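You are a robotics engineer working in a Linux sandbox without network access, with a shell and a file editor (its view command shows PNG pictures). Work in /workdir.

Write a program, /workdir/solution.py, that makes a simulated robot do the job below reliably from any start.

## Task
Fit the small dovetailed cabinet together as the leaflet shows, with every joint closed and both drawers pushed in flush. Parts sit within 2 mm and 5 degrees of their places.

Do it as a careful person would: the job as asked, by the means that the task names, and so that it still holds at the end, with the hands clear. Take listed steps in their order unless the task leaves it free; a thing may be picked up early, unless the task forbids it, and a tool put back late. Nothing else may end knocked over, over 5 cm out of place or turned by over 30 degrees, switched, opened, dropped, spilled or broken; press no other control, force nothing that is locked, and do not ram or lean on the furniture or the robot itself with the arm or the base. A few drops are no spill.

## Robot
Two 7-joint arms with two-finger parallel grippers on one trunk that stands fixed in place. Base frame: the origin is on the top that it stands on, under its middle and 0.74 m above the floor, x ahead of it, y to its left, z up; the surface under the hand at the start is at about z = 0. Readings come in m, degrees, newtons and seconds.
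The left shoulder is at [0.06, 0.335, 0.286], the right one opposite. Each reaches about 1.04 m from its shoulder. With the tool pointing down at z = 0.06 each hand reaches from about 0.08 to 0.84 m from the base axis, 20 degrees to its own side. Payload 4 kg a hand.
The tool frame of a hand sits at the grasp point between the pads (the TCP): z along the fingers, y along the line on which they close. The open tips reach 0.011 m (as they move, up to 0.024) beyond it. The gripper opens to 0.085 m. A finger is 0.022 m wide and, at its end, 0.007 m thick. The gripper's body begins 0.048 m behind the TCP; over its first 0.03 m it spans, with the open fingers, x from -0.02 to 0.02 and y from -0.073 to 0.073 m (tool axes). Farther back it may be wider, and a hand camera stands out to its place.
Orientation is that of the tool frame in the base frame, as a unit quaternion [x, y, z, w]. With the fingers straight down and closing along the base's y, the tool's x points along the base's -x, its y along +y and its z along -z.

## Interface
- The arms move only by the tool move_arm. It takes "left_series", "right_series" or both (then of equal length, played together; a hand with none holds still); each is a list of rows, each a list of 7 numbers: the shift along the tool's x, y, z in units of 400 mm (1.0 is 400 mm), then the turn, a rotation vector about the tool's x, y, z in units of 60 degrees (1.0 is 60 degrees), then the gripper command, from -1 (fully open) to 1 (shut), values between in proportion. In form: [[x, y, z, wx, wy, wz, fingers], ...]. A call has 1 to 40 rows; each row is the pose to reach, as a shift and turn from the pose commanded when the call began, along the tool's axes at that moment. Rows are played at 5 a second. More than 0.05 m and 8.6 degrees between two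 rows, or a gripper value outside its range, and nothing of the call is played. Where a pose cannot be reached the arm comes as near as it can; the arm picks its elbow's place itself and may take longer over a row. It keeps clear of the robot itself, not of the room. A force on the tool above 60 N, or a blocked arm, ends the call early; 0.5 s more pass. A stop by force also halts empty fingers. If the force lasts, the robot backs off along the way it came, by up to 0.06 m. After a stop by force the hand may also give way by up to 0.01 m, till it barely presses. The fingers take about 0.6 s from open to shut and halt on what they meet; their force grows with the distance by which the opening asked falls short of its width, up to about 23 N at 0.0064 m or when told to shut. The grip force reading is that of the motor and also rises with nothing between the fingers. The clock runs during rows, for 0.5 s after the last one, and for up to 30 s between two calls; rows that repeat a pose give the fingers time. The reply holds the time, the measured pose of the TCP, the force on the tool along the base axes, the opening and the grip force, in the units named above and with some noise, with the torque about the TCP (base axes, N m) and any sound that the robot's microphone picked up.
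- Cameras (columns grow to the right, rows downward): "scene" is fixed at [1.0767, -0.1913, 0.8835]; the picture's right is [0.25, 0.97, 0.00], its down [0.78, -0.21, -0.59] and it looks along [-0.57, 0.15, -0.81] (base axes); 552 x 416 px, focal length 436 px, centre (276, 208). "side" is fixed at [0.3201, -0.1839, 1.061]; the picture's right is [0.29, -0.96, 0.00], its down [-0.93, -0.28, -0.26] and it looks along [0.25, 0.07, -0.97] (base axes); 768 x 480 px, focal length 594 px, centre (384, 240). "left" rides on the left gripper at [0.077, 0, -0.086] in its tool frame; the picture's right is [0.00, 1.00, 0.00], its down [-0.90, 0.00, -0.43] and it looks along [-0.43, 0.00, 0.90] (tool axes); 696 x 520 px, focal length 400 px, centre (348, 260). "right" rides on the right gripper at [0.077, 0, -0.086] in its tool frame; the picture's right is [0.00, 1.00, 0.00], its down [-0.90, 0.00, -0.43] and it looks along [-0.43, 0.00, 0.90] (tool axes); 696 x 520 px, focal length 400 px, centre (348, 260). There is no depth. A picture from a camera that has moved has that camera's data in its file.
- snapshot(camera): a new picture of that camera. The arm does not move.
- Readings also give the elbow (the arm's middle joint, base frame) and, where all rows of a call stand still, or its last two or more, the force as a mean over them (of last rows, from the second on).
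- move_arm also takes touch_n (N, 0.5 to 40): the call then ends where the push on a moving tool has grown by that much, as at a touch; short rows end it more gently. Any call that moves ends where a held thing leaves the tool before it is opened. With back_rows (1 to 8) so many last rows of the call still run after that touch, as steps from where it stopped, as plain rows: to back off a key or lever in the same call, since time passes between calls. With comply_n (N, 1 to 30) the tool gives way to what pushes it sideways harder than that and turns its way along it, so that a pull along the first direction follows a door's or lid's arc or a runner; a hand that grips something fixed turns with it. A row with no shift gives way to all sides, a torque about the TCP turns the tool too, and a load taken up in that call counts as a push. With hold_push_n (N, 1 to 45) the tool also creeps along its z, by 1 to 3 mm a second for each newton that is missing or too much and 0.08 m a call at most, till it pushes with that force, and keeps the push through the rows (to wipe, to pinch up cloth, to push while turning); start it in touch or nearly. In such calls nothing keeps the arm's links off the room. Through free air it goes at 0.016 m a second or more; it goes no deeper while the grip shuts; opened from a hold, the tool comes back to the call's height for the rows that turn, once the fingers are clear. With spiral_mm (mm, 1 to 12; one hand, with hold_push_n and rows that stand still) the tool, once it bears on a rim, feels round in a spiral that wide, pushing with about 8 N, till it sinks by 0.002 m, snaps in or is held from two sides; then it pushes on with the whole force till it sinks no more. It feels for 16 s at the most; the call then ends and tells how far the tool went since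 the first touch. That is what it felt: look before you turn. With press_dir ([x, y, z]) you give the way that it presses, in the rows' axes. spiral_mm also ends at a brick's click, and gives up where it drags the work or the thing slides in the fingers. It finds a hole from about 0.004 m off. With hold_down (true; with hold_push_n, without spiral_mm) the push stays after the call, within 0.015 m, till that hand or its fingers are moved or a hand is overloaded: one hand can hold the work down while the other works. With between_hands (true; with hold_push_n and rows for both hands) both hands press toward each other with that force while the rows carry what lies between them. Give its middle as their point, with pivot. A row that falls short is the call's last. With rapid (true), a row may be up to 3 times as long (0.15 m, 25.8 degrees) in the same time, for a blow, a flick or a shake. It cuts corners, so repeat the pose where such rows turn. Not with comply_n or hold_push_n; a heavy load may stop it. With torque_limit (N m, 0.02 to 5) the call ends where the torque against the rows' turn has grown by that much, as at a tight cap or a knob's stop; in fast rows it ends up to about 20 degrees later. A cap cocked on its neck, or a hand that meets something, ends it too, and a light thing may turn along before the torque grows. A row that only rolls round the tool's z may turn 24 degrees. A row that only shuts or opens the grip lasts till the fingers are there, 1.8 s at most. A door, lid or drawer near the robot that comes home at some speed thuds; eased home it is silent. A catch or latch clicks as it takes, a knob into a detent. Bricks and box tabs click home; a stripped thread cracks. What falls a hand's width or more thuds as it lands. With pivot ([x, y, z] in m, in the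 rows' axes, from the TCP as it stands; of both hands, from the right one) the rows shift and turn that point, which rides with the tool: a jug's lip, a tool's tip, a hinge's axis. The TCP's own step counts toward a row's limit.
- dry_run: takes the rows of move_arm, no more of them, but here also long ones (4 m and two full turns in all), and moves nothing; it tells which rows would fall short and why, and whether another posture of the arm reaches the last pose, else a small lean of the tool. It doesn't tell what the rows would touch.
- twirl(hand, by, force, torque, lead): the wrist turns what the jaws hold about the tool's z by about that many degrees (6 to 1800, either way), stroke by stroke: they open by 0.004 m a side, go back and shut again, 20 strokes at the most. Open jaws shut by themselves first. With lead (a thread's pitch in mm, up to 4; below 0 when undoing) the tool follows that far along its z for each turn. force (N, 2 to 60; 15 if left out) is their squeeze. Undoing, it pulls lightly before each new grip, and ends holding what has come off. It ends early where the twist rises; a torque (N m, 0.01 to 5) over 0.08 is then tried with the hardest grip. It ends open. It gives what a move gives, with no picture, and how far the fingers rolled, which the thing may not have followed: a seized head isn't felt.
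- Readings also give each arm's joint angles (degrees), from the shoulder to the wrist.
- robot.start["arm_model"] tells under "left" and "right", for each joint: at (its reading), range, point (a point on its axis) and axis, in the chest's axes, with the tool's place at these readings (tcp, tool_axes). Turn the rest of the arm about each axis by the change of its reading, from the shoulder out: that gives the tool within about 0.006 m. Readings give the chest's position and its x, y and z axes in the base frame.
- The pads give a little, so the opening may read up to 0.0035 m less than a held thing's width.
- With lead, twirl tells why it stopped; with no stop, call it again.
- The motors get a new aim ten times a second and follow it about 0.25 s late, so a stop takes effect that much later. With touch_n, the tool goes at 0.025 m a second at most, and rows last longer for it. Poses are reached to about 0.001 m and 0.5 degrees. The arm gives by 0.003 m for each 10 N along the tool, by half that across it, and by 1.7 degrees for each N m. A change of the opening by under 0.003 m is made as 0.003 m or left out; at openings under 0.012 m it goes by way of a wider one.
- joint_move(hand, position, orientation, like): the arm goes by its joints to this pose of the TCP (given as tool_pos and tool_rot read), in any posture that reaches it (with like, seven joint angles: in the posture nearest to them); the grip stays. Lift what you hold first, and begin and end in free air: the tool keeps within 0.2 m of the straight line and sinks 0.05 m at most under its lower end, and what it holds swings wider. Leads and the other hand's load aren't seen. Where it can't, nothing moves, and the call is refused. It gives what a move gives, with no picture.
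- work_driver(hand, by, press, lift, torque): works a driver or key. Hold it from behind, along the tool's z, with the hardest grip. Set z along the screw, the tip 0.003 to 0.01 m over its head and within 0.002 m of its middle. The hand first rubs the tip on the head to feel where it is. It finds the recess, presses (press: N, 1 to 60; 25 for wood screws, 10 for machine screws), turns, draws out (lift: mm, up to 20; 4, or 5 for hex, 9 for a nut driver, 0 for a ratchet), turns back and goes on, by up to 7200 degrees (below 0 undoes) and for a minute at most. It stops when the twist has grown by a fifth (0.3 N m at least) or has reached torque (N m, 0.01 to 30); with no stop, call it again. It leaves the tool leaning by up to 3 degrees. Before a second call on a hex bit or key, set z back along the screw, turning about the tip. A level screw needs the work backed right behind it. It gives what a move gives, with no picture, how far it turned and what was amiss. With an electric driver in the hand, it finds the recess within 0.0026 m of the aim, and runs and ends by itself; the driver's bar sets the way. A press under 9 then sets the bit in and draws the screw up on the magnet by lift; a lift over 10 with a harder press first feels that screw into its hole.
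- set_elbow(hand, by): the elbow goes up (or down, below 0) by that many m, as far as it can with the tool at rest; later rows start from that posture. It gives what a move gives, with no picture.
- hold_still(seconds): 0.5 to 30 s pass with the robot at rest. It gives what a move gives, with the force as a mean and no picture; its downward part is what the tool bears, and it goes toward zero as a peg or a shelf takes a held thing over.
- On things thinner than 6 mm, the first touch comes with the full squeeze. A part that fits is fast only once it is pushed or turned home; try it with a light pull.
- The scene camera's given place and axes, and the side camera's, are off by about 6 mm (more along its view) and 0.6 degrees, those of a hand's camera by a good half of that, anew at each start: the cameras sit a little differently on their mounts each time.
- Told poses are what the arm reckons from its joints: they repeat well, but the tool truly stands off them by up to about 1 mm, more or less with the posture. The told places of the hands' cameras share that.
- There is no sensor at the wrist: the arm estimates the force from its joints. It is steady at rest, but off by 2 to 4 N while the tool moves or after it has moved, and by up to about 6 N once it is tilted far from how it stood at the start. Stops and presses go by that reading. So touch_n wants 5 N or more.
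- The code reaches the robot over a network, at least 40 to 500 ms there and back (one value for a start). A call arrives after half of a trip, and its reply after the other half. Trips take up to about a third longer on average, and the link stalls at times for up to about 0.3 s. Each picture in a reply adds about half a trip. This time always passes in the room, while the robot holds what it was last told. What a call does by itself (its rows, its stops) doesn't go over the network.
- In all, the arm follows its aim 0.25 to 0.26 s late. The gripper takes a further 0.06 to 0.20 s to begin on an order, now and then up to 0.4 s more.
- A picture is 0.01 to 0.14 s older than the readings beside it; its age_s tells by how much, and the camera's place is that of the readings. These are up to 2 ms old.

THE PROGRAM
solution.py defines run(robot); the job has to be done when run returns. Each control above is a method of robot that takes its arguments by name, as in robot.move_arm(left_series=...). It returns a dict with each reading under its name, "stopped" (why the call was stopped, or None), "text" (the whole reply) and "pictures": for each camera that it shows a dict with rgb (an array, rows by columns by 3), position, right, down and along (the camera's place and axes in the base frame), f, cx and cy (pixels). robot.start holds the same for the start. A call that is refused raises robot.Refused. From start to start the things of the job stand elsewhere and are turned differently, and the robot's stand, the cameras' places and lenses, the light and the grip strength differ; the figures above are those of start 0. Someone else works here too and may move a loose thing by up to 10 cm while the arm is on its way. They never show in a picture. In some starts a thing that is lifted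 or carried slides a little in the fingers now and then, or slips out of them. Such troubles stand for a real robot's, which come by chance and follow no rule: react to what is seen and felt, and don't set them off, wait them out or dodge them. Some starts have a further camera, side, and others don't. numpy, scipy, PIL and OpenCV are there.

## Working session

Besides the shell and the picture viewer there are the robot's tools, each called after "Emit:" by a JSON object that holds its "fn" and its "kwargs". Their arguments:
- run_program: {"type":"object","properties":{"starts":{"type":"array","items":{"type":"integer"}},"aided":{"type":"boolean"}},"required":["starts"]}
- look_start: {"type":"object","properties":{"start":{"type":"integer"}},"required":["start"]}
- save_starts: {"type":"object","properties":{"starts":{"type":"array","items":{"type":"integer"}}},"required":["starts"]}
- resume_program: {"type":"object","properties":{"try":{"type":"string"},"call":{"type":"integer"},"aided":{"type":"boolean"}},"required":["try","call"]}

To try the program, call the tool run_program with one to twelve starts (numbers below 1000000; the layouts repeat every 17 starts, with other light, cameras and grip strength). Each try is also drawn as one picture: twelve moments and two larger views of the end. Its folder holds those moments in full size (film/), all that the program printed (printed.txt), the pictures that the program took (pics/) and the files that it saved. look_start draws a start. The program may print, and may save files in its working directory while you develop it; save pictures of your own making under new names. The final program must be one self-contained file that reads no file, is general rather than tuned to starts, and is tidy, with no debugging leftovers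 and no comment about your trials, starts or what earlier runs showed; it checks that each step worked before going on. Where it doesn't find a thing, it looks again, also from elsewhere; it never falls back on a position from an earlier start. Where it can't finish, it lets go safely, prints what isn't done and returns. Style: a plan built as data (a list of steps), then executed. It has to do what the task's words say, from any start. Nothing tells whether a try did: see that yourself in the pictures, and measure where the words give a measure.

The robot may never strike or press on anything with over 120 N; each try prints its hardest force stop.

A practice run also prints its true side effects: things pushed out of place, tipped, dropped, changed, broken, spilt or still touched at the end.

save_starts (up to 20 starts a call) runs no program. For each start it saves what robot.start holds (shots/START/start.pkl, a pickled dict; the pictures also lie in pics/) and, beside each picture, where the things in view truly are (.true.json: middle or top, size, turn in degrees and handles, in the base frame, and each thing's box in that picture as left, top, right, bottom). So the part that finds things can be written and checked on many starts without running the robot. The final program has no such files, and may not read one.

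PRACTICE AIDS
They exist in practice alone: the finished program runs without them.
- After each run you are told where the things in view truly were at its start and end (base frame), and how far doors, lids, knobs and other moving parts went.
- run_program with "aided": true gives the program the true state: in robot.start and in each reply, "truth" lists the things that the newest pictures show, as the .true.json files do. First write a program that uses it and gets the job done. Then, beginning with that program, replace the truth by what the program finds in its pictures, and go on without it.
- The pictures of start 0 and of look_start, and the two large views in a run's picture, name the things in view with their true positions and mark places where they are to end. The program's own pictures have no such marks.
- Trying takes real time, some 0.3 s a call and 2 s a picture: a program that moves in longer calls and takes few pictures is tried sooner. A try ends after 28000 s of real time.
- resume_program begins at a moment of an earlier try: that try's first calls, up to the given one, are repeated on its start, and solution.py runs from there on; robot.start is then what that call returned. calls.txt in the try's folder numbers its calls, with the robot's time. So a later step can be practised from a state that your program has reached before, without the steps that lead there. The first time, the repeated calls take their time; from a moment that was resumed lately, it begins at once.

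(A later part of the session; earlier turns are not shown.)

```bash
cd /workdir; ls; ls dev | head -80; wc -l src/*; cat build.sh
```

```text
__pycache__
build.sh
dev
mont.py
pics
runs
shots
solution.py
src
start0
tab.py
base.py
c1.py
c2.py
c3.py
d1.py
dims.py
e1.py
e_job_old.txt
ed.py
f1.py
f2.py
f3.py
f4.py
f5.py
f6.py
fake.py
fall.sh
final_031.py
final_034.py
g1.py
g2.py
geo0.py
h1.py
h2.py
h3.py
h4.py
h5.py
h6.py
h7.py
h8.py
hook.py
i1.py
k1.py
k2.py
k3.py
kin0.py
l1.py
mouths.pkl
n1.py
n2.py
n3.py
n4.py
n5.py
n6.py
n7.py
off.py
r1.py
r2.py
r3.py
r4.py
r5.py
r6.py
r7.py
r8.py
s1.sh
s2.sh
src_016
src_020
src_023
src_027
src_030
src_031
src_034
st1.py
st2.py
st3.py
t1.py
v1.py
v2.py
v3.py
v4.py
x1.py
x2.py
y1.py
y10.py
y11.py
y12.py
y13.py
y14.py
y15.py
   377 src/a_shapes.py
   434 src/b_vision.py
   403 src/c_arms.py
   302 src/d_cell.py
   166 src/e_grasps.py
   207 src/f_joints.py
   404 src/g_job.py
  2293 total
#!/bin/bash
cd /workdir
if [ "$1" = final ]; then cat src/[a-z]_*.py > solution.py; else cat src/[a-z]_*.py dev/hook.py > solution.py; fi
python3 -m py_compile solution.py
```

```bash
cd /workdir; cat src/g_job.py
```

```text
# -------------------------------------------------------------------------------- the job

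class Job:
    """The actions that the plan is made of."""

    def __init__(self, robot):
        self.cell = Cell(robot)

    def find_jig(self):
        self.cell.find_jig()

    def find_leaflet(self):
        self.cell.find_leaflet()

    def find_parts(self):
        self.cell.find_parts()

    def fit(self, kind, home):
        place = Place(self.cell, kind, home)
        if not place.filled:
            self.cell.take_stock(kind)
            for part in place.hindrances:
                self.lay_aside(part)
            if place.part:
                arm = self.straighten(place)
            else:
                self.insert(arm := self.fetch(place), place)
            self.release(arm, place)

    def straighten(self, place):
        """Take hold of a part that has been knocked crooked, and set it right where it stands; returns that arm."""
        part, part.home = place.part, None
        if not (transfer := place.transfer(part, [hold for hold in place.holds(part) if hold[1] is HALF_TURNS[0]])):
            raise Trouble(f'no hand can set the {part.kind} straight')
        arm, last = transfer[0].arm, place.joint.entry[-1]
        self.cell.engage(arm)
        self.seize(*transfer)
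        arm.trail = [pose(z=HOVER) @ arm.aim]
        arm.line(place.seat(pose(z=0.5) @ last) @ inv(arm.grip), 1.2, touch_n=9)
        self.press(arm, place, last)
        return arm

    def lay_aside(self, part):
        """Lay a part where it is in nobody's way; returns whether a hand could."""
        cell = self.cell
        for pickup in distinct(pickup for grasp in grasps(part) for pickup in pickups(cell, part, grasp)):
            if landing := first(landings(cell, pickup.arm, part, pickup.grasp, pickup.posture, resting(part.kind))):
                self.pick(pickup)
                self.put_down(pickup.arm, landing[1])
                return True
        return False

    def fetch(self, place):
        """Get a part for this place into a hand, held so that it can go in; returns that arm."""
        for _ in range(5):
            self.cell.take_stock(place.kind)
            ready = [part for part in place.spares if part.oriented]
            if transfers := [transfer for part in ready if (transfer := place.transfer(part, place.holds(part)))]:
                pickup, twin = min(transfers, key=lambda transfer: transfer[0].cost)
                self.pick(pickup, twin)
                return pickup.arm
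            if detour := first(map(place.detour, place.spares)):
                self.pick(detour[0])
                self.put_down(detour[0].arm, detour[1])
            elif pickup := first(map(place.relay, ready)):
                return self.hand_over(pickup, place)
            elif stroke := first(rake(self.cell, part) for part in place.spares):
                self.draw(stroke)
            elif not any(self.lay_aside(other) for part in place.spares for other in self.cell.loose_parts_near(part)):
                break
        raise Trouble(f'no hand can take the {place.kind} to its place')

    def pick(self, pickup, twin=np.eye(4)):
        """Take a part from where it lies and lift it."""
        arm = pickup.arm
        self.cell.engage(arm)
        self.seize(pickup, twin)
        arm.trail = [pose(z=HOVER) @ arm.aim]
        arm.back_out()

    def hand_over(self, pickup, place):
        """Take a part with one hand and pass it to the other, held so that it can go in; returns that other arm."""
        giver, part = pickup.arm, pickup.part
        self.cell.engage(giver.other)
        self.pick(pickup)
        giver.follow(giver.look())
        if not (takeover := first(place.takeovers(part, [(giver, pickup.grasp._replace(grip=giver.grip))]))):
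            raise Trouble(f'the {part.kind} is not held so that it can be passed on')
        *_, at, onward, twin = takeover
        giver.go(ends_of_reach(at @ inv(giver.grip))[1::-1])
        giver.follow(giver.look())
        self.seize(onward, twin)
        giver.let_go()
        giver.park()
        onward.arm.trail.clear()
        return onward.arm

    def seize(self, pickup, twin):
        """Line the open hand up with a part by sight, and close on it."""
        cell, arm, part, grasp = self.cell, pickup.arm, pickup.part, pickup.grasp

        def sighted():
            if not cell.measure([arm.look()], part):
                raise Trouble(f'the {part.kind} is not where it was seen')
            if not opening_for(cell, part, grasp, margin=-0.3):
                raise Trouble(f'the fingers have no room at the {part.kind}')
            return part.pose @ inv(grasp.grip)

        arm.tried.append(grasp.grip)
        arm.fingers(pickup.opening)
        arm.go(ends_of_reach(part.pose @ inv(grasp.grip)))
        tool = sighted()
        arm.advance(tool @ pose(z=-35), 10)
        arm.advance(tool, 4)
        tool = sighted()
        if gap(arm.pose, tool)[0] > 1.5:
            arm.advance(tool, 4)
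        arm.fingers(0)
        if not max(grasp.width - 4, 2) < arm.width < grasp.width + 2.5:
            arm.fingers(pickup.opening)
            raise Trouble(f'the fingers did not close on the {part.kind}')
        offset = twist(inv(arm.pose) @ part.pose @ inv(grasp.grip))
        part.origin = (part.pose, part.rest, part.fixture) if part.home is None else None
        arm.take(part, pose(*offset * (1, 0, 1, 0, 1, 0)) @ grasp.grip @ twin)

    def put_down(self, arm, spot):
        self.cell.engage(arm)
        arm.go(ends_of_reach(spot @ inv(arm.grip))[::-1])
        with contextlib.suppress(Trouble):
            arm.follow(arm.look())
        self.lower(arm, spot)

    @staticmethod
    def lower(arm, spot):
        """Lower the held part toward a pose on the table till it touches, and let go."""
        part = arm.held
        for height, step in ((12, 8), (-4, 1.5)):
            if arm.line(pose(z=height) @ spot @ inv(arm.grip), step, touch_n=6):
                break
        arm.line(frame(arm.pose[:3, 3], arm.aim[:3, :3]))
        part.pose, part.rest, part.doubtful = spot, spot, True
        arm.let_go()

    def draw(self, stroke):
        """Draw a part over the table with the fingertips."""
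        arm, part = stroke.arm, stroke.part
        self.cell.engage(arm)
        arm.fingers(RAKE_OPENING)
        arm.go(stroke.way)
        views = [arm.look()]
        if edge_evidence(views, [part], self.cell.things)[1] > 4 and not self.cell.measure(views, part):
            raise Trouble(f'the {part.kind} is not where it was seen')
        arm.advance(stroke.way[1], 4)
        arm.line(stroke.way[-1], 5, touch_n=12)
        part.pose = frame((arm.aim - stroke.way[1])[:3, 3]) @ part.pose
        part.doubtful = True
        arm.trail = [pose(z=HOVER) @ arm.aim]
        arm.back_out()

    def witness(self, arm, place):
        """Have the other hand watch a joint from where it sees the held part's flank; returns whether it got there."""
        headings = heading_of(arm.aim[:3, 1]) + np.add.outer((0, 180), (0, 20, -20, 40, -40, 55, -55)).ravel()
        view = self.cell.glance(place.seat(place.joint.gates[-1])[:3, 3], (320, 380, 450), (35, 45, 25), headings)
        arm.line(arm.aim)
        return view is not None

    def observe(self, arm, watched):
        """Measure the held part and the cabinet. A watching hand's picture is tied in by whichever the first one shows better."""
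        cell, views = self.cell, [arm.look()]
        blind = not cell.shows_cabinet(views)
        if watched and not blind:
            cell.adjust(views, cell.jig, play=0.05)
            views.append(cell.align(arm.other.look(), cell.cluster(cell.jig)))
        arm.follow(*views)
        if watched and blind:
            views.append(cell.align(arm.other.look(), [arm.held]))
        if watched or not blind:
            cell.adjust(views, cell.jig, play=0.2)

    def insert(self, arm, place):
        """Line the held part up by sight and feel it into its joint, a little aside each time that it catches."""
        part, joint = arm.held, place.joint

        def tool(offset):
            return place.seat(offset) @ inv(arm.grip)

        def way():
            if not (poses := place.passage(part, arm.grip, arm.width, margin=-0.5)):
                raise Trouble(f'the {part.kind} is not held so that it can go in')
            return poses

        def goes_in(nudge):
            for offset in joint.entry:
                arm.trail.append(arm.aim)
                arm.line(tool(nudge @ offset), 1.2, touch_n=9)
                self.observe(arm, watched)
                if place.lag(part, offset) > 1.8:
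                    return False
            return True

        arm.go(way())
        watched = (arm.edge_on or not self.cell.shows_cabinet([arm.look()])) and self.witness(arm, place)
        self.observe(arm, watched)
        for gate in joint.gates:
            way()
            arm.advance(tool(gate), 4)
        across = self.cell.bottom.pose[:3, :2].T @ arm.aim[:3, 1]
        for count, steps in enumerate(NUDGES):
            nudge = pose(*steps @ (across[::-1] * (1, -1), across))
            self.observe(arm, watched := watched or (count == 2 and self.witness(arm, place)))
            way()
            arm.line(tool(nudge @ joint.gates[-1]), 4)
            if goes_in(nudge):
                return self.press(arm, place, nudge)
            arm.back_out(len(joint.gates))
        part.oriented = part.kind not in MOUTHS
        raise Trouble(f'the {part.kind} does not go in')

    @staticmethod
    def press(arm, place, offset):
        """Close a joint that goes downward by a firm push."""
        if place.joint.way[2]:
            arm.line(place.seat(offset @ pose(z=-3)) @ inv(arm.grip), 1)
            arm.line(place.seat(offset) @ inv(arm.grip), 2)

    @staticmethod
    def release(arm, place):
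        part = arm.held
        arm.let_go()
        part.home, part.origin = place.home, None
        if not place.check(arm.look()):
            part.lose()
            raise Trouble(f'the {part.kind} does not sit right')

    def square(self):
        """If the cabinet has crept in the jig, pinch one of its ends where that end belongs."""
        cell, choices = self.cell, []
        if cell.creep < CREEP:
            return
        proper = cell.jig.pose @ IN_JIG @ pose(x=(inv(cell.jig.pose) @ cell.bottom.pose)[0, 3])
        for arm, end, lean, turn in itertools.product(cell.arms, both(58), (0, 20, -20, 40, -40), (0, 180)):
            tool = proper @ pose(end, 0, 36, ry=lean) @ pose(rx=180) @ pose(z=-fingertip(60), rz=turn)
            way = [tool @ pose(z=-HOVER), tool]
            if clearance(placed(np.linspace(*way, 5), hand_spheres(FULL_OPENING)), cell.obstacles(), cell.stand).min() > 2:
                choices.append((arm.stance(way)[1] + 60 * arm.parked + abs(lean), arm, way))
        arm, way = cheapest(choices, 'no hand can get at the cabinet')
        cell.engage(arm)
        arm.fingers(FULL_OPENING)
        arm.go(way)
        arm.advance(way[1], 4)
        for opening in (72, 68, 64, 0, FULL_OPENING):
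            arm.fingers(opening)
        arm.back_out()
        cell.move_cabinet(proper)
        self.inspect()
        if cell.creep > 2 * CREEP:
            raise Trouble('the cabinet is not square in the jig')

    def push(self, kind, home):
        """Push a drawer in by its knob with the shut fingertips: nearly home, then by as much as it is seen to stand out."""
        cell, place = self.cell, Place(self.cell, kind, home)
        drawer, choices, slack = place.part, [], 0
        if place.proud < FLUSH:
            return

        def tool(finger, short):
            return place.seat(pose(y=-short)) @ finger

        for arm, lean, turn in itertools.product(cell.arms, (10, 25, 40, 0, -10), (0, 180)):
            finger = pose(*KNOB, rx=lean) @ pose(rx=180) @ pose(rz=90 + turn)
            finger = finger @ pose(x=-11 * np.sign(finger[1, 0]), z=-fingertip(0))
            way = [tool(finger, place.proud + 6) @ pose(z=-HOVER), tool(finger, place.proud + 6), tool(finger, 0)]
            if (clearance(placed(np.array(way), hand_spheres(0)), cell.obstacles(drawer), cell.stand).min() > 3
                    and clearance(placed(way[0], hand_spheres(FULL_OPENING)), cell.obstacles(), cell.stand) > 3):
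                cost = arm.stance(way)[1] + 60 * arm.parked + abs(lean - 15) / 2 + 60 * (finger[1, 0] > 0)
                choices.append((cost, arm, way, finger))
        arm, way, finger = cheapest(choices, 'no hand can get at the knob')
        cell.engage(arm)
        arm.go(way)
        for _ in range(5):
            arm.fingers(0)
            arm.advance(tool(finger, place.proud + 6), 5)
            arm.trail.append(arm.aim)
            short = 3 if place.proud > 7 else 0
            arm.line(tool(finger, short - slack), 1.5, touch_n=9)
            reached = -(inv(place.seat()) @ arm.pose @ inv(finger))[1, 3]
            drawer.pose = drawer.pose @ pose(y=max(0, place.proud - reached - slack))
            arm.trail = [tool(finger, reached + 6) @ pose(z=-HOVER), tool(finger, reached + 6)]
            arm.back_out()
            arm.fingers(FULL_OPENING)
            if not place.check(arm.look()):
                raise Trouble('the drawer does not sit right')
            if not short and place.proud < FLUSH:
                return
            slack = np.clip(place.proud + FORESHORTENING - reached, -2, 2)
        raise Trouble('the drawer does not go flush')

    def inspect(self):
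        """Look at the cabinet, best from the front, and see how it stands and whether every part still sits in its place."""
        cell, ahead = self.cell, heading_of(self.cell.jig.pose[:3, 1])
        if view := first(cell.glance((cell.jig.pose @ pose(0, -10, 40))[:3, 3], CLOSE, (45, 55, 35, 65, 78),
                                     ahead + np.arange(-aside, aside + 1, 20)) for aside in (60, 100, 160)):
            if not cell.measure([view], cell.jig):
                raise Trouble('the jig is not where it was seen')
            cell.follow_cabinet([view])
            for part in cell.cluster(cell.jig)[2:]:
                Place(cell, part.kind, part.home).check(view)

    def recover(self):
        """Get the hands out of tight places and empty, and make sure again where everything is."""
        cell = self.cell
        for part in cell.of_kind(*RESTS):
            part.doubtful |= not part.fixture
        for arm in cell.arms:
            with contextlib.suppress(Trouble):
                arm.back_out()
        for arm in cell.arms:
            if part := arm.held:
                grasp = Grasp(0, arm.grip, arm.width)
                if landing := first(landings(cell, arm, part, grasp, arm.posture, resting(part.kind), margin=-3)):
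                    self.put_down(arm, landing[1])
                else:
                    self.set_down(arm)
        if cell.of_kind('leaflet'):
            cell.take_stock()
            self.inspect()

    def set_down(self, arm):
        """Put the held part straight down, whichever way up it is."""
        part = arm.held
        self.lower(arm, pose(z=-part.underside) @ part.pose)
        part.lose()

    def withdraw(self):
        for arm in self.cell.arms:
            if arm.held:
                self.set_down(arm)
            arm.park()

    def attempt(self, action, *arguments):
        """Do an action; returns whether it worked."""
        try:
            action(self, *arguments)
        except (Trouble, ValueError, LookupError) as trouble:
            print(f'Trouble: {trouble}.')
            return False
        return True

    def is_undone(self, step):
        """Whether what an earlier step achieved has been lost since."""
        place = Place(self.cell, *step.arguments) if step.arguments else None
        return place and (not place.filled or (step.action is Job.push and place.proud > FLUSH))


def cheapest(choices, complaint):
    """Of some tuples that begin with a cost, the rest of the best one."""
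    if (best := min(choices, key=lambda choice: choice[0], default=[np.inf]))[0] == np.inf:
        raise Trouble(complaint)
    return best[1:]


Step = namedtuple('Step', 'name action arguments', defaults=[()])

ATTEMPTS = 8
RIGHT_DRAWER, LEFT_DRAWER = ('drawer', pose(32, -12, 24.5)), ('drawer', pose(-32, -12, 24.5))
PLAN = [
    Step('find the jig', Job.find_jig),
    Step('find the leaflet', Job.find_leaflet),
    Step('find the parts', Job.find_parts),
    Step('fit the right side', Job.fit, ('side', pose(65.2, 0, 24.9))),
    Step('fit the left side', Job.fit, ('side', pose(-65.2, 0, 24.9, ry=180))),
    Step('fit the back panel', Job.fit, ('back panel', pose(0, 21.8, 24.85))),
    Step('fit the divider', Job.fit, ('divider', pose(0, -5.7, 24.45))),
    Step('look the open carcass over', Job.inspect),
    Step('fit the top', Job.fit, ('top', pose(0, 0, 49.8))),
    Step('fit the handle', Job.fit, ('handle', pose(0, 0, 62.3))),
    Step('set the right drawer in', Job.fit, RIGHT_DRAWER),
    Step('push the right drawer flush', Job.push, RIGHT_DRAWER),
    Step('set the left drawer in', Job.fit, LEFT_DRAWER),
    Step('push the left drawer flush', Job.push, LEFT_DRAWER),
    Step('look the cabinet over', Job.inspect),
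    Step('square the cabinet in the jig', Job.square),
    Step('take the hands away', Job.withdraw),
]


def run(robot):
    job, setbacks, index = Job(robot), Counter(), 0
    while index < len(PLAN) and setbacks[index] < ATTEMPTS:
        if worked := job.attempt(PLAN[index].action, *PLAN[index].arguments):
            for arm in job.cell.arms:
                arm.forget()
        elif not any(job.attempt(Job.recover) for _ in range(3)):
            break
        following = next((earlier for earlier in range(index) if job.is_undone(PLAN[earlier])), index + worked)
        setbacks[index] += following <= index
        index = following
    if index < len(PLAN):
        any(job.attempt(Job.withdraw) for _ in range(3))
        print(f'Not done: {"; ".join(step.name for step in PLAN[index:])}.')
    else:
        print('The cabinet is together.')
```

```bash
cd /workdir; cat src/c_arms.py
```

```text
# ----------------------------------------------------------------------------------- arms

FULL_OPENING = 85.
MARGIN = 18.
HOVER = 65.
SINKS, SLIDES = (np.array([pose(x, 0, z, ry=turn) for x in xs for z in np.arange(-9, 22, 1.5) for turn in range(-54, 55, 3)])
                 for xs in ([0], np.arange(-15, 16, 1.5)))
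PARKED = np.array([0., -5, 0, 60, 0, 60, 0])
SWIVELS = np.array(list(itertools.product(np.arange(-90, 91, 10), both(1), both(1))), float).T
MAST = np.array([(0, 0, 25, 66), (0, 0, 60, 59), (50, 0, 85, 34), (-50, 0, 85, 39), (-100, 0, 85, 39), (-130, 0, 850, 130)]
                + [(*point, 30) for point in np.linspace((-10, 0, 84), (-155, 0, 690), 20)], float)


def fingertip(width):
    """How far the tips reach beyond the tool point at this opening."""
    return 11 + 57.15 * (np.sqrt(1 - (width / 114.3 - 0.103) ** 2) - 0.767)


def hand_spheres(width):
    """The hand as spheres (x, y, z, radius) in the tool frame."""
    tip, pad = fingertip(width), width / 2
    finger = [(x, pad + 3.3, tip - back, 3.3) for x in (-7.7, -2.6, 2.6, 7.7) for back in (3.3, 9)]
    finger += [(x, pad + 6.3, tip - back, 6.3) for x in both(4.7) for back in (12, 19, 26, 33)]
    finger += [(x, pad + 24, tip - 47, 10) for x in both(5)]
    finger += [(x, *point, 8) for x in (-11.5, 0, 11.5) for point in np.linspace((pad + 8, tip - 42), (13, -80), 4)]
    finger += [(0, *point, 15) for point in np.linspace((pad + 24, tip - 55), (52 + width / 8, -66 - width / 5), 3)]
    body = [(0, y, -68, 20) for y in (-20, 0, 20)] + [(0, 0, z, 41) for z in (-125, -160, -200, -240)]
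    body += [(-42, y, z, 19) for y in both(8) for z in (-95, -112)] + [(83, 0, -100, 24), (55, 0, -117, 14)]
    body += [(62, y, -156, 26) for y in both(22)]
    return np.array(finger + [(x, -y, z, radius) for x, y, z, radius in finger] + body)


def slit(width):
    """A strip beyond the hand that its camera sees between the fingers' links, in the tool frame."""
    return np.array([(-30, -1, 5), (-30, 1, 5), (-90, 1, 5), (-90, -1, 5)]) * (1, width / 2 + 1, 1)


def as_spheres(points):
    return np.insert(points, 3, 0, axis=1)


def placed(motion, spheres):
    centres = carry(motion, spheres[:, :3])
    return np.concatenate([centres, np.broadcast_to(spheres[:, 3:], centres.shape[:-1] + (1,))], axis=-1)


def clearance(spheres, things, balls=()):
    """For each row of spheres, its least distance from the table, the things and further spheres."""
    centres, radii = spheres[..., :3], spheres[..., 3]
    least = centres[..., 2] - radii
    for thing in things:
        local = carry(inv(thing.pose), centres)
        near = norm(local - local.clip(thing.shape.low, thing.shape.high), axis=-1) - radii < 60
        local, boxes = local[near][:, None], thing.shape.boxes
        beyond = np.maximum(boxes[:, 0] - local, local - boxes[:, 1])
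        distance = norm(beyond.clip(0, None), axis=-1) + beyond.max(-1).clip(None, 0)
        least[near] = np.minimum(least[near], distance.min(1, initial=99) - radii[near])
    if len(balls):
        distance, index = cKDTree(balls[:, :3]).query(centres, k=3)
        least = np.minimum(least, (distance - balls[index, 3]).min(-1) - radii)
    return least.min(-1)


class Linkage:
    """Forward and inverse kinematics of an arm whose joints roll and pitch by turns."""

    def __init__(self, model, chest):
        points, axes = 1000 * np.array(model['point'] + [model['tcp']]), unit(np.array(model['axis'] + model['tool_axes']))
        for joint in range(6, -1, -1):
            back = Rotation.from_rotvec(-model['at'][joint] * axes[joint], degrees=True).as_matrix()
            points[joint + 1:] = (points[joint + 1:] - points[joint]) @ back.T + points[joint]
            axes[joint + 1:] = axes[joint + 1:] @ back.T
        self.points, self.limits = points + 1000 * np.array(chest), np.array(model['range'])
        self.signs, self.tool_axes = np.sign(axes[:7].sum(1)), np.round(axes[7:].T)
        self.shoulder = np.r_[self.points[0, :2], self.points[1, 2]]
        self.lengths = np.diff(self.points[1::2, 2])

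    def forward(self, postures):
        """The joints' places and the tool's pose."""
        angles, axes = np.radians(postures) * self.signs, np.eye(3)
        places = [np.broadcast_to(self.points[0], angles.shape[:-1] + (3,))]
        for joint, link in enumerate(np.diff(self.points, axis=0)):
            axes = axes @ spin(2 - joint % 2, angles[..., joint])
            places.append(places[-1] + axes @ link)
        return np.stack(places, axis=-2), frame(places[-1], axes @ self.tool_axes)

    def inverse(self, tool):
        """A posture for each entry of SWIVELS, and how far each stays from its nearest joint limit."""
        swivel, shoulder_flip, wrist_flip = np.radians(SWIVELS[0])[:, None], SWIVELS[1], SWIVELS[2]
        upper, fore, hand = self.lengths
        aim = np.tile(tool[:3, 3], (len(swivel), 1))
        for _ in range(5):
            reach = aim - hand * tool[:3, 2] - self.shoulder
            span = norm(reach, axis=1, keepdims=True).clip(upper - fore + 10, upper + fore - 0.1)
            ahead = unit(reach)
            aside = unit(np.cross(Z, ahead))
            share = (upper ** 2 + span ** 2 - fore ** 2) / (2 * upper * span)
            up = share * ahead + np.sqrt(1 - share ** 2) * (np.cos(swivel) * np.cross(ahead, aside) + np.sin(swivel) * aside)
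            angles = [np.arctan2(shoulder_flip * up[:, 1], shoulder_flip * up[:, 0]), shoulder_flip * np.arccos(up[:, 2])]
            axes = spin(2, angles[0]) @ spin(1, angles[1])
            out = np.einsum('nji,nj->ni', axes, unit(span * ahead - upper * up))
            angles += [np.arctan2(out[:, 1], out[:, 0]), np.arccos(out[:, 2])]
            rest = np.swapaxes(axes @ spin(2, angles[2]) @ spin(1, angles[3]), 1, 2) @ tool[:3, :3] @ self.tool_axes.T
            angles += [np.arctan2(wrist_flip * rest[:, 1, 2], wrist_flip * rest[:, 0, 2]),
                       wrist_flip * np.arccos(rest[:, 2, 2].clip(-1, 1)),
                       np.arctan2(wrist_flip * rest[:, 2, 1], -wrist_flip * rest[:, 2, 0])]
            postures = np.degrees(np.stack(angles, axis=1)) * self.signs
            miss = tool[:3, 3] - self.forward(postures)[0][:, -1]
            aim += miss
        room = np.minimum(postures - self.limits[:, 0], self.limits[:, 1] - postures) * (1, 2, 1, 2, 1, 2, 1)
        return postures, np.where(norm(miss, axis=1) < 2, room.min(1), -99)

    def spheres(self, postures):
        """The moving links as spheres."""
        places = self.forward(postures)[0]
        shoulder, elbow, wrist = places[..., 1, :], places[..., 3, :], places[..., 5, :]
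        centres = np.concatenate([np.linspace(shoulder, elbow, 8, axis=-2)[..., 3:, :],
                                  np.linspace(elbow, wrist, 6, axis=-2)[..., 1:, :]], axis=-2)
        return np.insert(centres, 3, 54, axis=-1)

    @property
    def column(self):
        return np.array([(*self.shoulder[:2], height, 60) for height in range(20, 310, 36)])


class Arm:
    """One arm with its gripper and camera."""

    def __init__(self, cell, name):
        self.cell, self.name, self.lens = cell, name, Lens()
        self.linkage = Linkage(cell.reading['arm_model'][name], cell.reading['chest position'])
        self.lens.learn(self.view(cell.reading))
        self.aim, self.opening = self.pose, FULL_OPENING
        self.held = self.grip = self.anchor = self.span = None
        self.trail, self.visited, self.dead_ends, self.tried = [], [], [], []

    def read(self, what):
        return np.array(self.cell.reading[f'{self.name}_{what}'], float)

    @property
    def posture(self):
        return self.read('joint angles')

    @property
    def width(self):
        return 1000 * float(self.read('width'))

    @property
    def pose(self):
        return frame(1000 * self.read('tool_pos'), Rotation.from_quat(self.read('tool_rot')).as_matrix())

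    @property
    def parked(self):
        return self.pose[2, 3] > 700

    @property
    def other(self):
        return first(arm for arm in self.cell.arms if arm is not self)

    @property
    def edge_on(self):
        """Whether the camera has hardly more than the edge of what the hand holds."""
        return self.span < 15

    @property
    def load(self):
        return self.held and (self.held, self.grip)

    @property
    def spheres(self):
        return np.vstack([self.linkage.spheres(self.posture), placed(self.pose, hand_spheres(self.width))])

    def call(self, control, **arguments):
        """Use a control of the robot; returns why it stopped early, if it did."""
        try:
            self.cell.reading = getattr(self.cell.robot, control)(**arguments)
        except self.cell.robot.Refused as refusal:
            raise Refusal(f'the {self.name} arm refused {control}: {refusal}') from refusal
        if part := self.held:
            part.pose = self.pose @ self.grip
            if self.width < self.span - 2.5:
                self.held, self.aim, self.trail = None, self.pose, self.trail or [pose(z=HOVER) @ self.pose]
                part.pose = frame((*part.centre[:2], 15), part.pose[:3, :3])
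                part.lose()
                self.forget()
                raise Trouble(f'the {part.kind} slipped out of the {self.name} hand')
        return self.cell.reading['stopped']

    def forget(self):
        """Forget the postures and the grips that have not worked."""
        self.dead_ends, self.tried = [], []

    def view(self, reply):
        return View(reply['pictures'][self.name], self.pose[:3, 3], self.lens)

    def look(self):
        view = self.view(self.cell.robot.snapshot(camera=self.name))
        if self.opening == FULL_OPENING:
            self.lens.learn(view)
        view.mask(self.spheres, carry(view.hand, slit(self.width)), self.cell.rest_of_robot(self))
        if self.held:
            self.held.pose = view.hand @ self.grip
        return view

    def line(self, goal, step=15., **options):
        """Move the tool straight to a pose, by about step in each row; returns why it stopped early, if it did."""
        start, change = self.aim, twist(inv(self.aim) @ goal)
        count = int(np.ceil(max(norm(change[:3]), 3 * norm(change[3:])) / step).clip(1, 39))
        shares = np.minimum(np.arange(1, count + 2) / count, 1)
        rows = np.insert(np.outer(shares, change / np.repeat((400, 60), 3)), 6, 1 - 2 * self.opening / FULL_OPENING, axis=1)
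        stop = self.call('move_arm', **{f'{self.name}_series': rows.tolist()}, **options)
        self.aim = goal
        if stop := stop or (gap(goal, self.pose)[0] > 7 and 'it falls short'):
            done = twist(inv(start) @ self.pose) @ change / max(change @ change, 1e-6)
            self.aim = start @ pose(*np.clip(done, 0, 1) * change)
            if gap(self.aim, self.pose)[0] > 5:
                self.aim = self.pose
        return stop

    def fingers(self, opening):
        self.opening = float(np.clip(opening, 0, FULL_OPENING))
        self.line(self.aim)

    def advance(self, goal, step):
        """Feel straight ahead into a tight place, and remember the way out."""
        self.trail.append(self.aim)
        if stop := self.line(goal, step, touch_n=9):
            raise Trouble(f'the {self.name} hand met something: {stop}')

    def back_out(self, keep=0):
        while len(self.trail) > keep:
            goal = self.trail.pop()
            if gap(self.aim, goal)[0] > 0.5 and (stop := self.line(goal, 8)):
                raise Trouble(f'the {self.name} hand does not come away: {stop}')

    def take(self, part, grip):
        self.held, self.grip, self.anchor, self.span = part, grip, grip, self.width
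        part.rest = part.fixture = part.home = None

    def let_go(self):
        self.held, self.trail = None, [self.aim @ pose(z=-HOVER)]
        self.fingers(self.width + 12)
        self.back_out()

    def follow(self, view, *others):
        """Measure how the held part sits in the fingers: as it did, or sunk under its weight, or slid some other way.

        The hand's own picture tells little of a shift along its line of sight, and least for a part that it has edge on.
        Without other views such a shift alone never counts as a slide.
        """
        def pinch_along(direction):
            return frame(pinch[:3, 3], pinch[:3, :3]) @ pose(ry=heading_of((direction @ pinch[:3, :3])[::-2]))

        part, things, pinch = self.held, self.cell.things, view.hand @ pose(z=fingertip(self.span) - 8)
        part.pose, plumb, views = view.hand @ self.anchor, pinch_along(-Z), [view, *others]
        start, line_of_sight = inv(plumb) @ part.pose, pinch_along(part.centre - view.pose[:3, 3])
        spread = (1.5, .3, 1.5, .3, 2, .3) if others else (.5, .3, .1, .3, .5, .3)
        fit(views, [Group([part], line_of_sight, spread)], things, (4, 3, 2, 2))
        grade, gain = edge_grade(views, [part], things), 0.25 if self.edge_on and not others else 0.1
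        for slides, aside in ((SINKS, 0.3), (SLIDES, 2)):
            if grade < 0.8:
                before, index = part.pose, view.edges_in_sight(part, things)
                _, pixels, normals, weights = view.outline(part, index)
                slid = hunt(views, part, plumb @ slides @ start, (max(aside, spread[0]), .3, 2, .3, 3, .3), things, pivot=plumb)
                moved = abs(((view.outline(part, index)[1] - pixels) * normals).sum(1)) > 4
                if slid > grade + gain and (others or weights @ moved > 0.7 or grade < 0.38):
                    grade, self.anchor = slid, inv(view.hand) @ part.pose
                else:
                    part.pose = before
        self.grip = inv(view.hand) @ part.pose
        if grade < 0.38:
            raise Trouble(f'the {part.kind} is not to be made out in the hand')

    @staticmethod
    def body(width, load=None):
        """The hand and what it holds, given as (thing, grip), as spheres in the tool frame."""
        spheres = hand_spheres(width)
        if load:
            points = carry(load[1], np.vstack([load[0].shape.edge[::4], load[0].shape.face[::6]]))
            spheres = np.vstack([spheres, as_spheres(points)])
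        return spheres

    def room(self, postures, body):
        """For each posture the whole arm's clearance from known things, and its height over the unknown ones."""
        spheres = np.concatenate([self.linkage.spheres(postures), placed(self.linkage.forward(postures)[1], body)], axis=-2)
        return np.c_[clearance(spheres, self.cell.obstacles(self.held), self.cell.rest_of_robot(self)),
                     (spheres[..., 2] - spheres[..., 3]).min(-1) - self.cell.floor]

    def stance(self, poses, start=None, reserved=None):
        """The easiest posture at the first pose from which the arm can go straight through the others, and its cost."""
        postures, room = (np.array(values) for values in zip(*map(self.linkage.inverse, poses)))
        room, jump = room.min(0), abs(np.diff(postures, axis=0)).max((0, 2), initial=0)
        way = abs(postures[0] - (self.posture if start is None else start))
        bend = abs(postures[..., [3, 5]]).min((0, 2))
        costs = (0.25 * abs(SWIVELS[0]) + 0.06 * way.max(1) + 0.02 * way.sum(1) + 0.1 * jump
                 + (25 - room).clip(0, None) + (30 - bend).clip(0, None) + (abs(postures[0, :, 0]) - 90).clip(0, None))
        tried = abs(postures[0] - np.reshape(self.dead_ends, (-1, 1, 7)))[..., :4].max(2).min(0, initial=99) < 15
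        usable = np.flatnonzero((room > 7) & (jump < 50) & (bend > 12) & ~tried)
        for index in usable[costs[usable].argsort()]:
            links = self.linkage.spheres(postures[:, index])
            if clearance(links, self.cell.obstacles(self.held), self.cell.stand if reserved is None else reserved).min() > 20:
                return postures[0, index], costs[index]
        return None, np.inf

    def route(self, goal):
        """Postures that lead to the goal with nothing in the way, by way of recent ones and ones higher up; or None."""
        body, random = self.body(max(self.width, self.opening), self.load), np.random.default_rng(len(self.dead_ends))
        ends = np.array([self.posture, goal])
        wanted, places = self.room(ends, body) - 2, self.linkage.forward(ends)[1][:, :3, 3]
        nodes = [*ends, *self.visited[-8:]]
        for scatter, share, lift in itertools.product((0, 6, 12, 20, 30), (0, 0.5, 1), (0.04, 0.1, 0.18, 0.3, 0.6, 1)):
            node = ends[0] + share * (ends[1] - ends[0]) + random.normal(0, scatter, 7)
            node[1::2] += lift * (PARKED - node)[1::2]
            nodes.append(node.clip(*(self.linkage.limits - both(5)).T))
        nodes = np.array(nodes)

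        def free(postures):
            away = norm(self.linkage.forward(postures)[1][:, None, :3, 3] - places, axis=2)
            return (self.room(postures, body) > (wanted + 0.2 * away[..., None]).min(1).clip(None, MARGIN)).all(1)

        @functools.cache
        def passable(a, b):
            postures = np.linspace(nodes[a], nodes[b], int(abs(nodes[b] - nodes[a]).max() / 1.5) + 3)
            tools = self.linkage.forward(postures)[1][:, :3, 3]
            return (norm(tools - np.linspace(tools[0], tools[-1], len(tools)), axis=1).max() < 180
                    and tools[:, 2].min() > tools[[0, -1], 2].min() - 40 and free(postures[::5]).all() and free(postures).all())

        nodes = np.vstack([ends, nodes[2:][free(nodes[2:])]])
        heights = self.linkage.forward(nodes)[1][:, 2, 3] * bool(self.held)
        costs = 25 + norm(nodes[:, None] - nodes, axis=2) + 0.5 * (heights - 150).clip(0, None)
        while (previous := dijkstra(costs, indices=1, return_predecessors=True)[1])[0] >= 0:
            path = [0]
            while path[-1] != 1:
                path.append(previous[path[-1]])
            if not (blocked := first(edge for edge in zip(path, path[1:]) if not passable(*sorted(edge)))):
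                return list(nodes[path[1:]])
            costs[blocked] = costs[blocked[::-1]] = np.inf

    def travel(self, choose):
        """Go to the posture that choose() gives, asking again while it proves to be a dead end."""
        self.back_out()
        for _ in range(5):
            if (goal := choose()) is None:
                raise Trouble(f'the {self.name} arm does not reach')
            self.dead_ends.append(goal)
            if route := self.route(goal):
                break
        else:
            raise Trouble(f'the {self.name} arm has no free way')
        for start, end in zip([self.posture] + route, route):
            if abs(end - start).max() > 0.5:
                self.visited.append(start)
                self.swing(start, end)
        del self.dead_ends[-1:]

    def swing(self, start, end):
        """Move by the joints; a way that is long, or that the arm will not go at once, is gone in two halves."""
        way, tool = abs(end - start).max(), self.linkage.forward(end)[1]
        if way < 100:
            with contextlib.suppress(Refusal):
                stop = self.call('joint_move', hand=self.name, position=(tool[:3, 3] / 1000).tolist(), like=end.tolist(),
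                                 orientation=Rotation.from_matrix(tool[:3, :3]).as_quat().tolist())
                self.aim = self.pose if stop else tool
                if stop:
                    raise Trouble(f'the {self.name} arm was stopped on its way: {stop}')
                return
        if way < 6:
            raise Trouble(f'the {self.name} arm will not go on')
        self.swing(start, (start + end) / 2)
        self.swing((start + end) / 2, end)

    def go(self, poses):
        """Go to the first pose, in a posture from which the arm can go straight through the others."""
        self.travel(lambda: self.stance(poses)[0])

    def park(self):
        """Raise the arm out of the other one's way, turned aside as far as a wall demands."""
        if not self.parked:
            postures = np.array([(swing, *PARKED[1:6], self.posture[6].clip(-160, 160)) for swing in (0, 12, -12, 25, -25)])
            self.travel(lambda: postures[self.room(postures, self.body(self.opening, self.load))[:, 0].clip(None, 12).argmax()])

    def viewpoint(self, target, distances, elevations, headings=range(0, 360, 30)):
        """The easiest posture that aims the camera at the target, and its cost; earlier choices are preferred."""
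        body, things, best = self.body(FULL_OPENING), self.cell.obstacles(self.held), (None, np.inf)
        reserved = np.vstack([self.cell.stand] + [self.other.spheres + (0, 0, sink, 35) for sink in (10, -50) if self.other.held])
        choices = itertools.product(enumerate(distances), enumerate(elevations), headings)
        for (far, distance), (low, elevation), heading in choices:
            if 12 * (far + low) > best[1]:
                continue
            tool = frame(target) @ pose(rz=heading) @ pose(ry=90 + elevation) @ pose(z=-distance, rz=90) @ inv(CAMERA)
            spheres = placed(tool, body)
            if (clearance(spheres, things, reserved) > MARGIN and (spheres[:, 2] - spheres[:, 3]).min() > self.cell.floor + 10
                    and self.cell.in_sight(target, tool)):
                posture, cost = self.stance([tool], reserved=reserved)
                best = min(best, (posture, cost + 12 * (far + low)), key=lambda choice: choice[1])
        return best

    def look_at(self, *choices):
        self.travel(lambda: self.viewpoint(*choices)[0])
        self.line(self.aim)
        return self.look()
```

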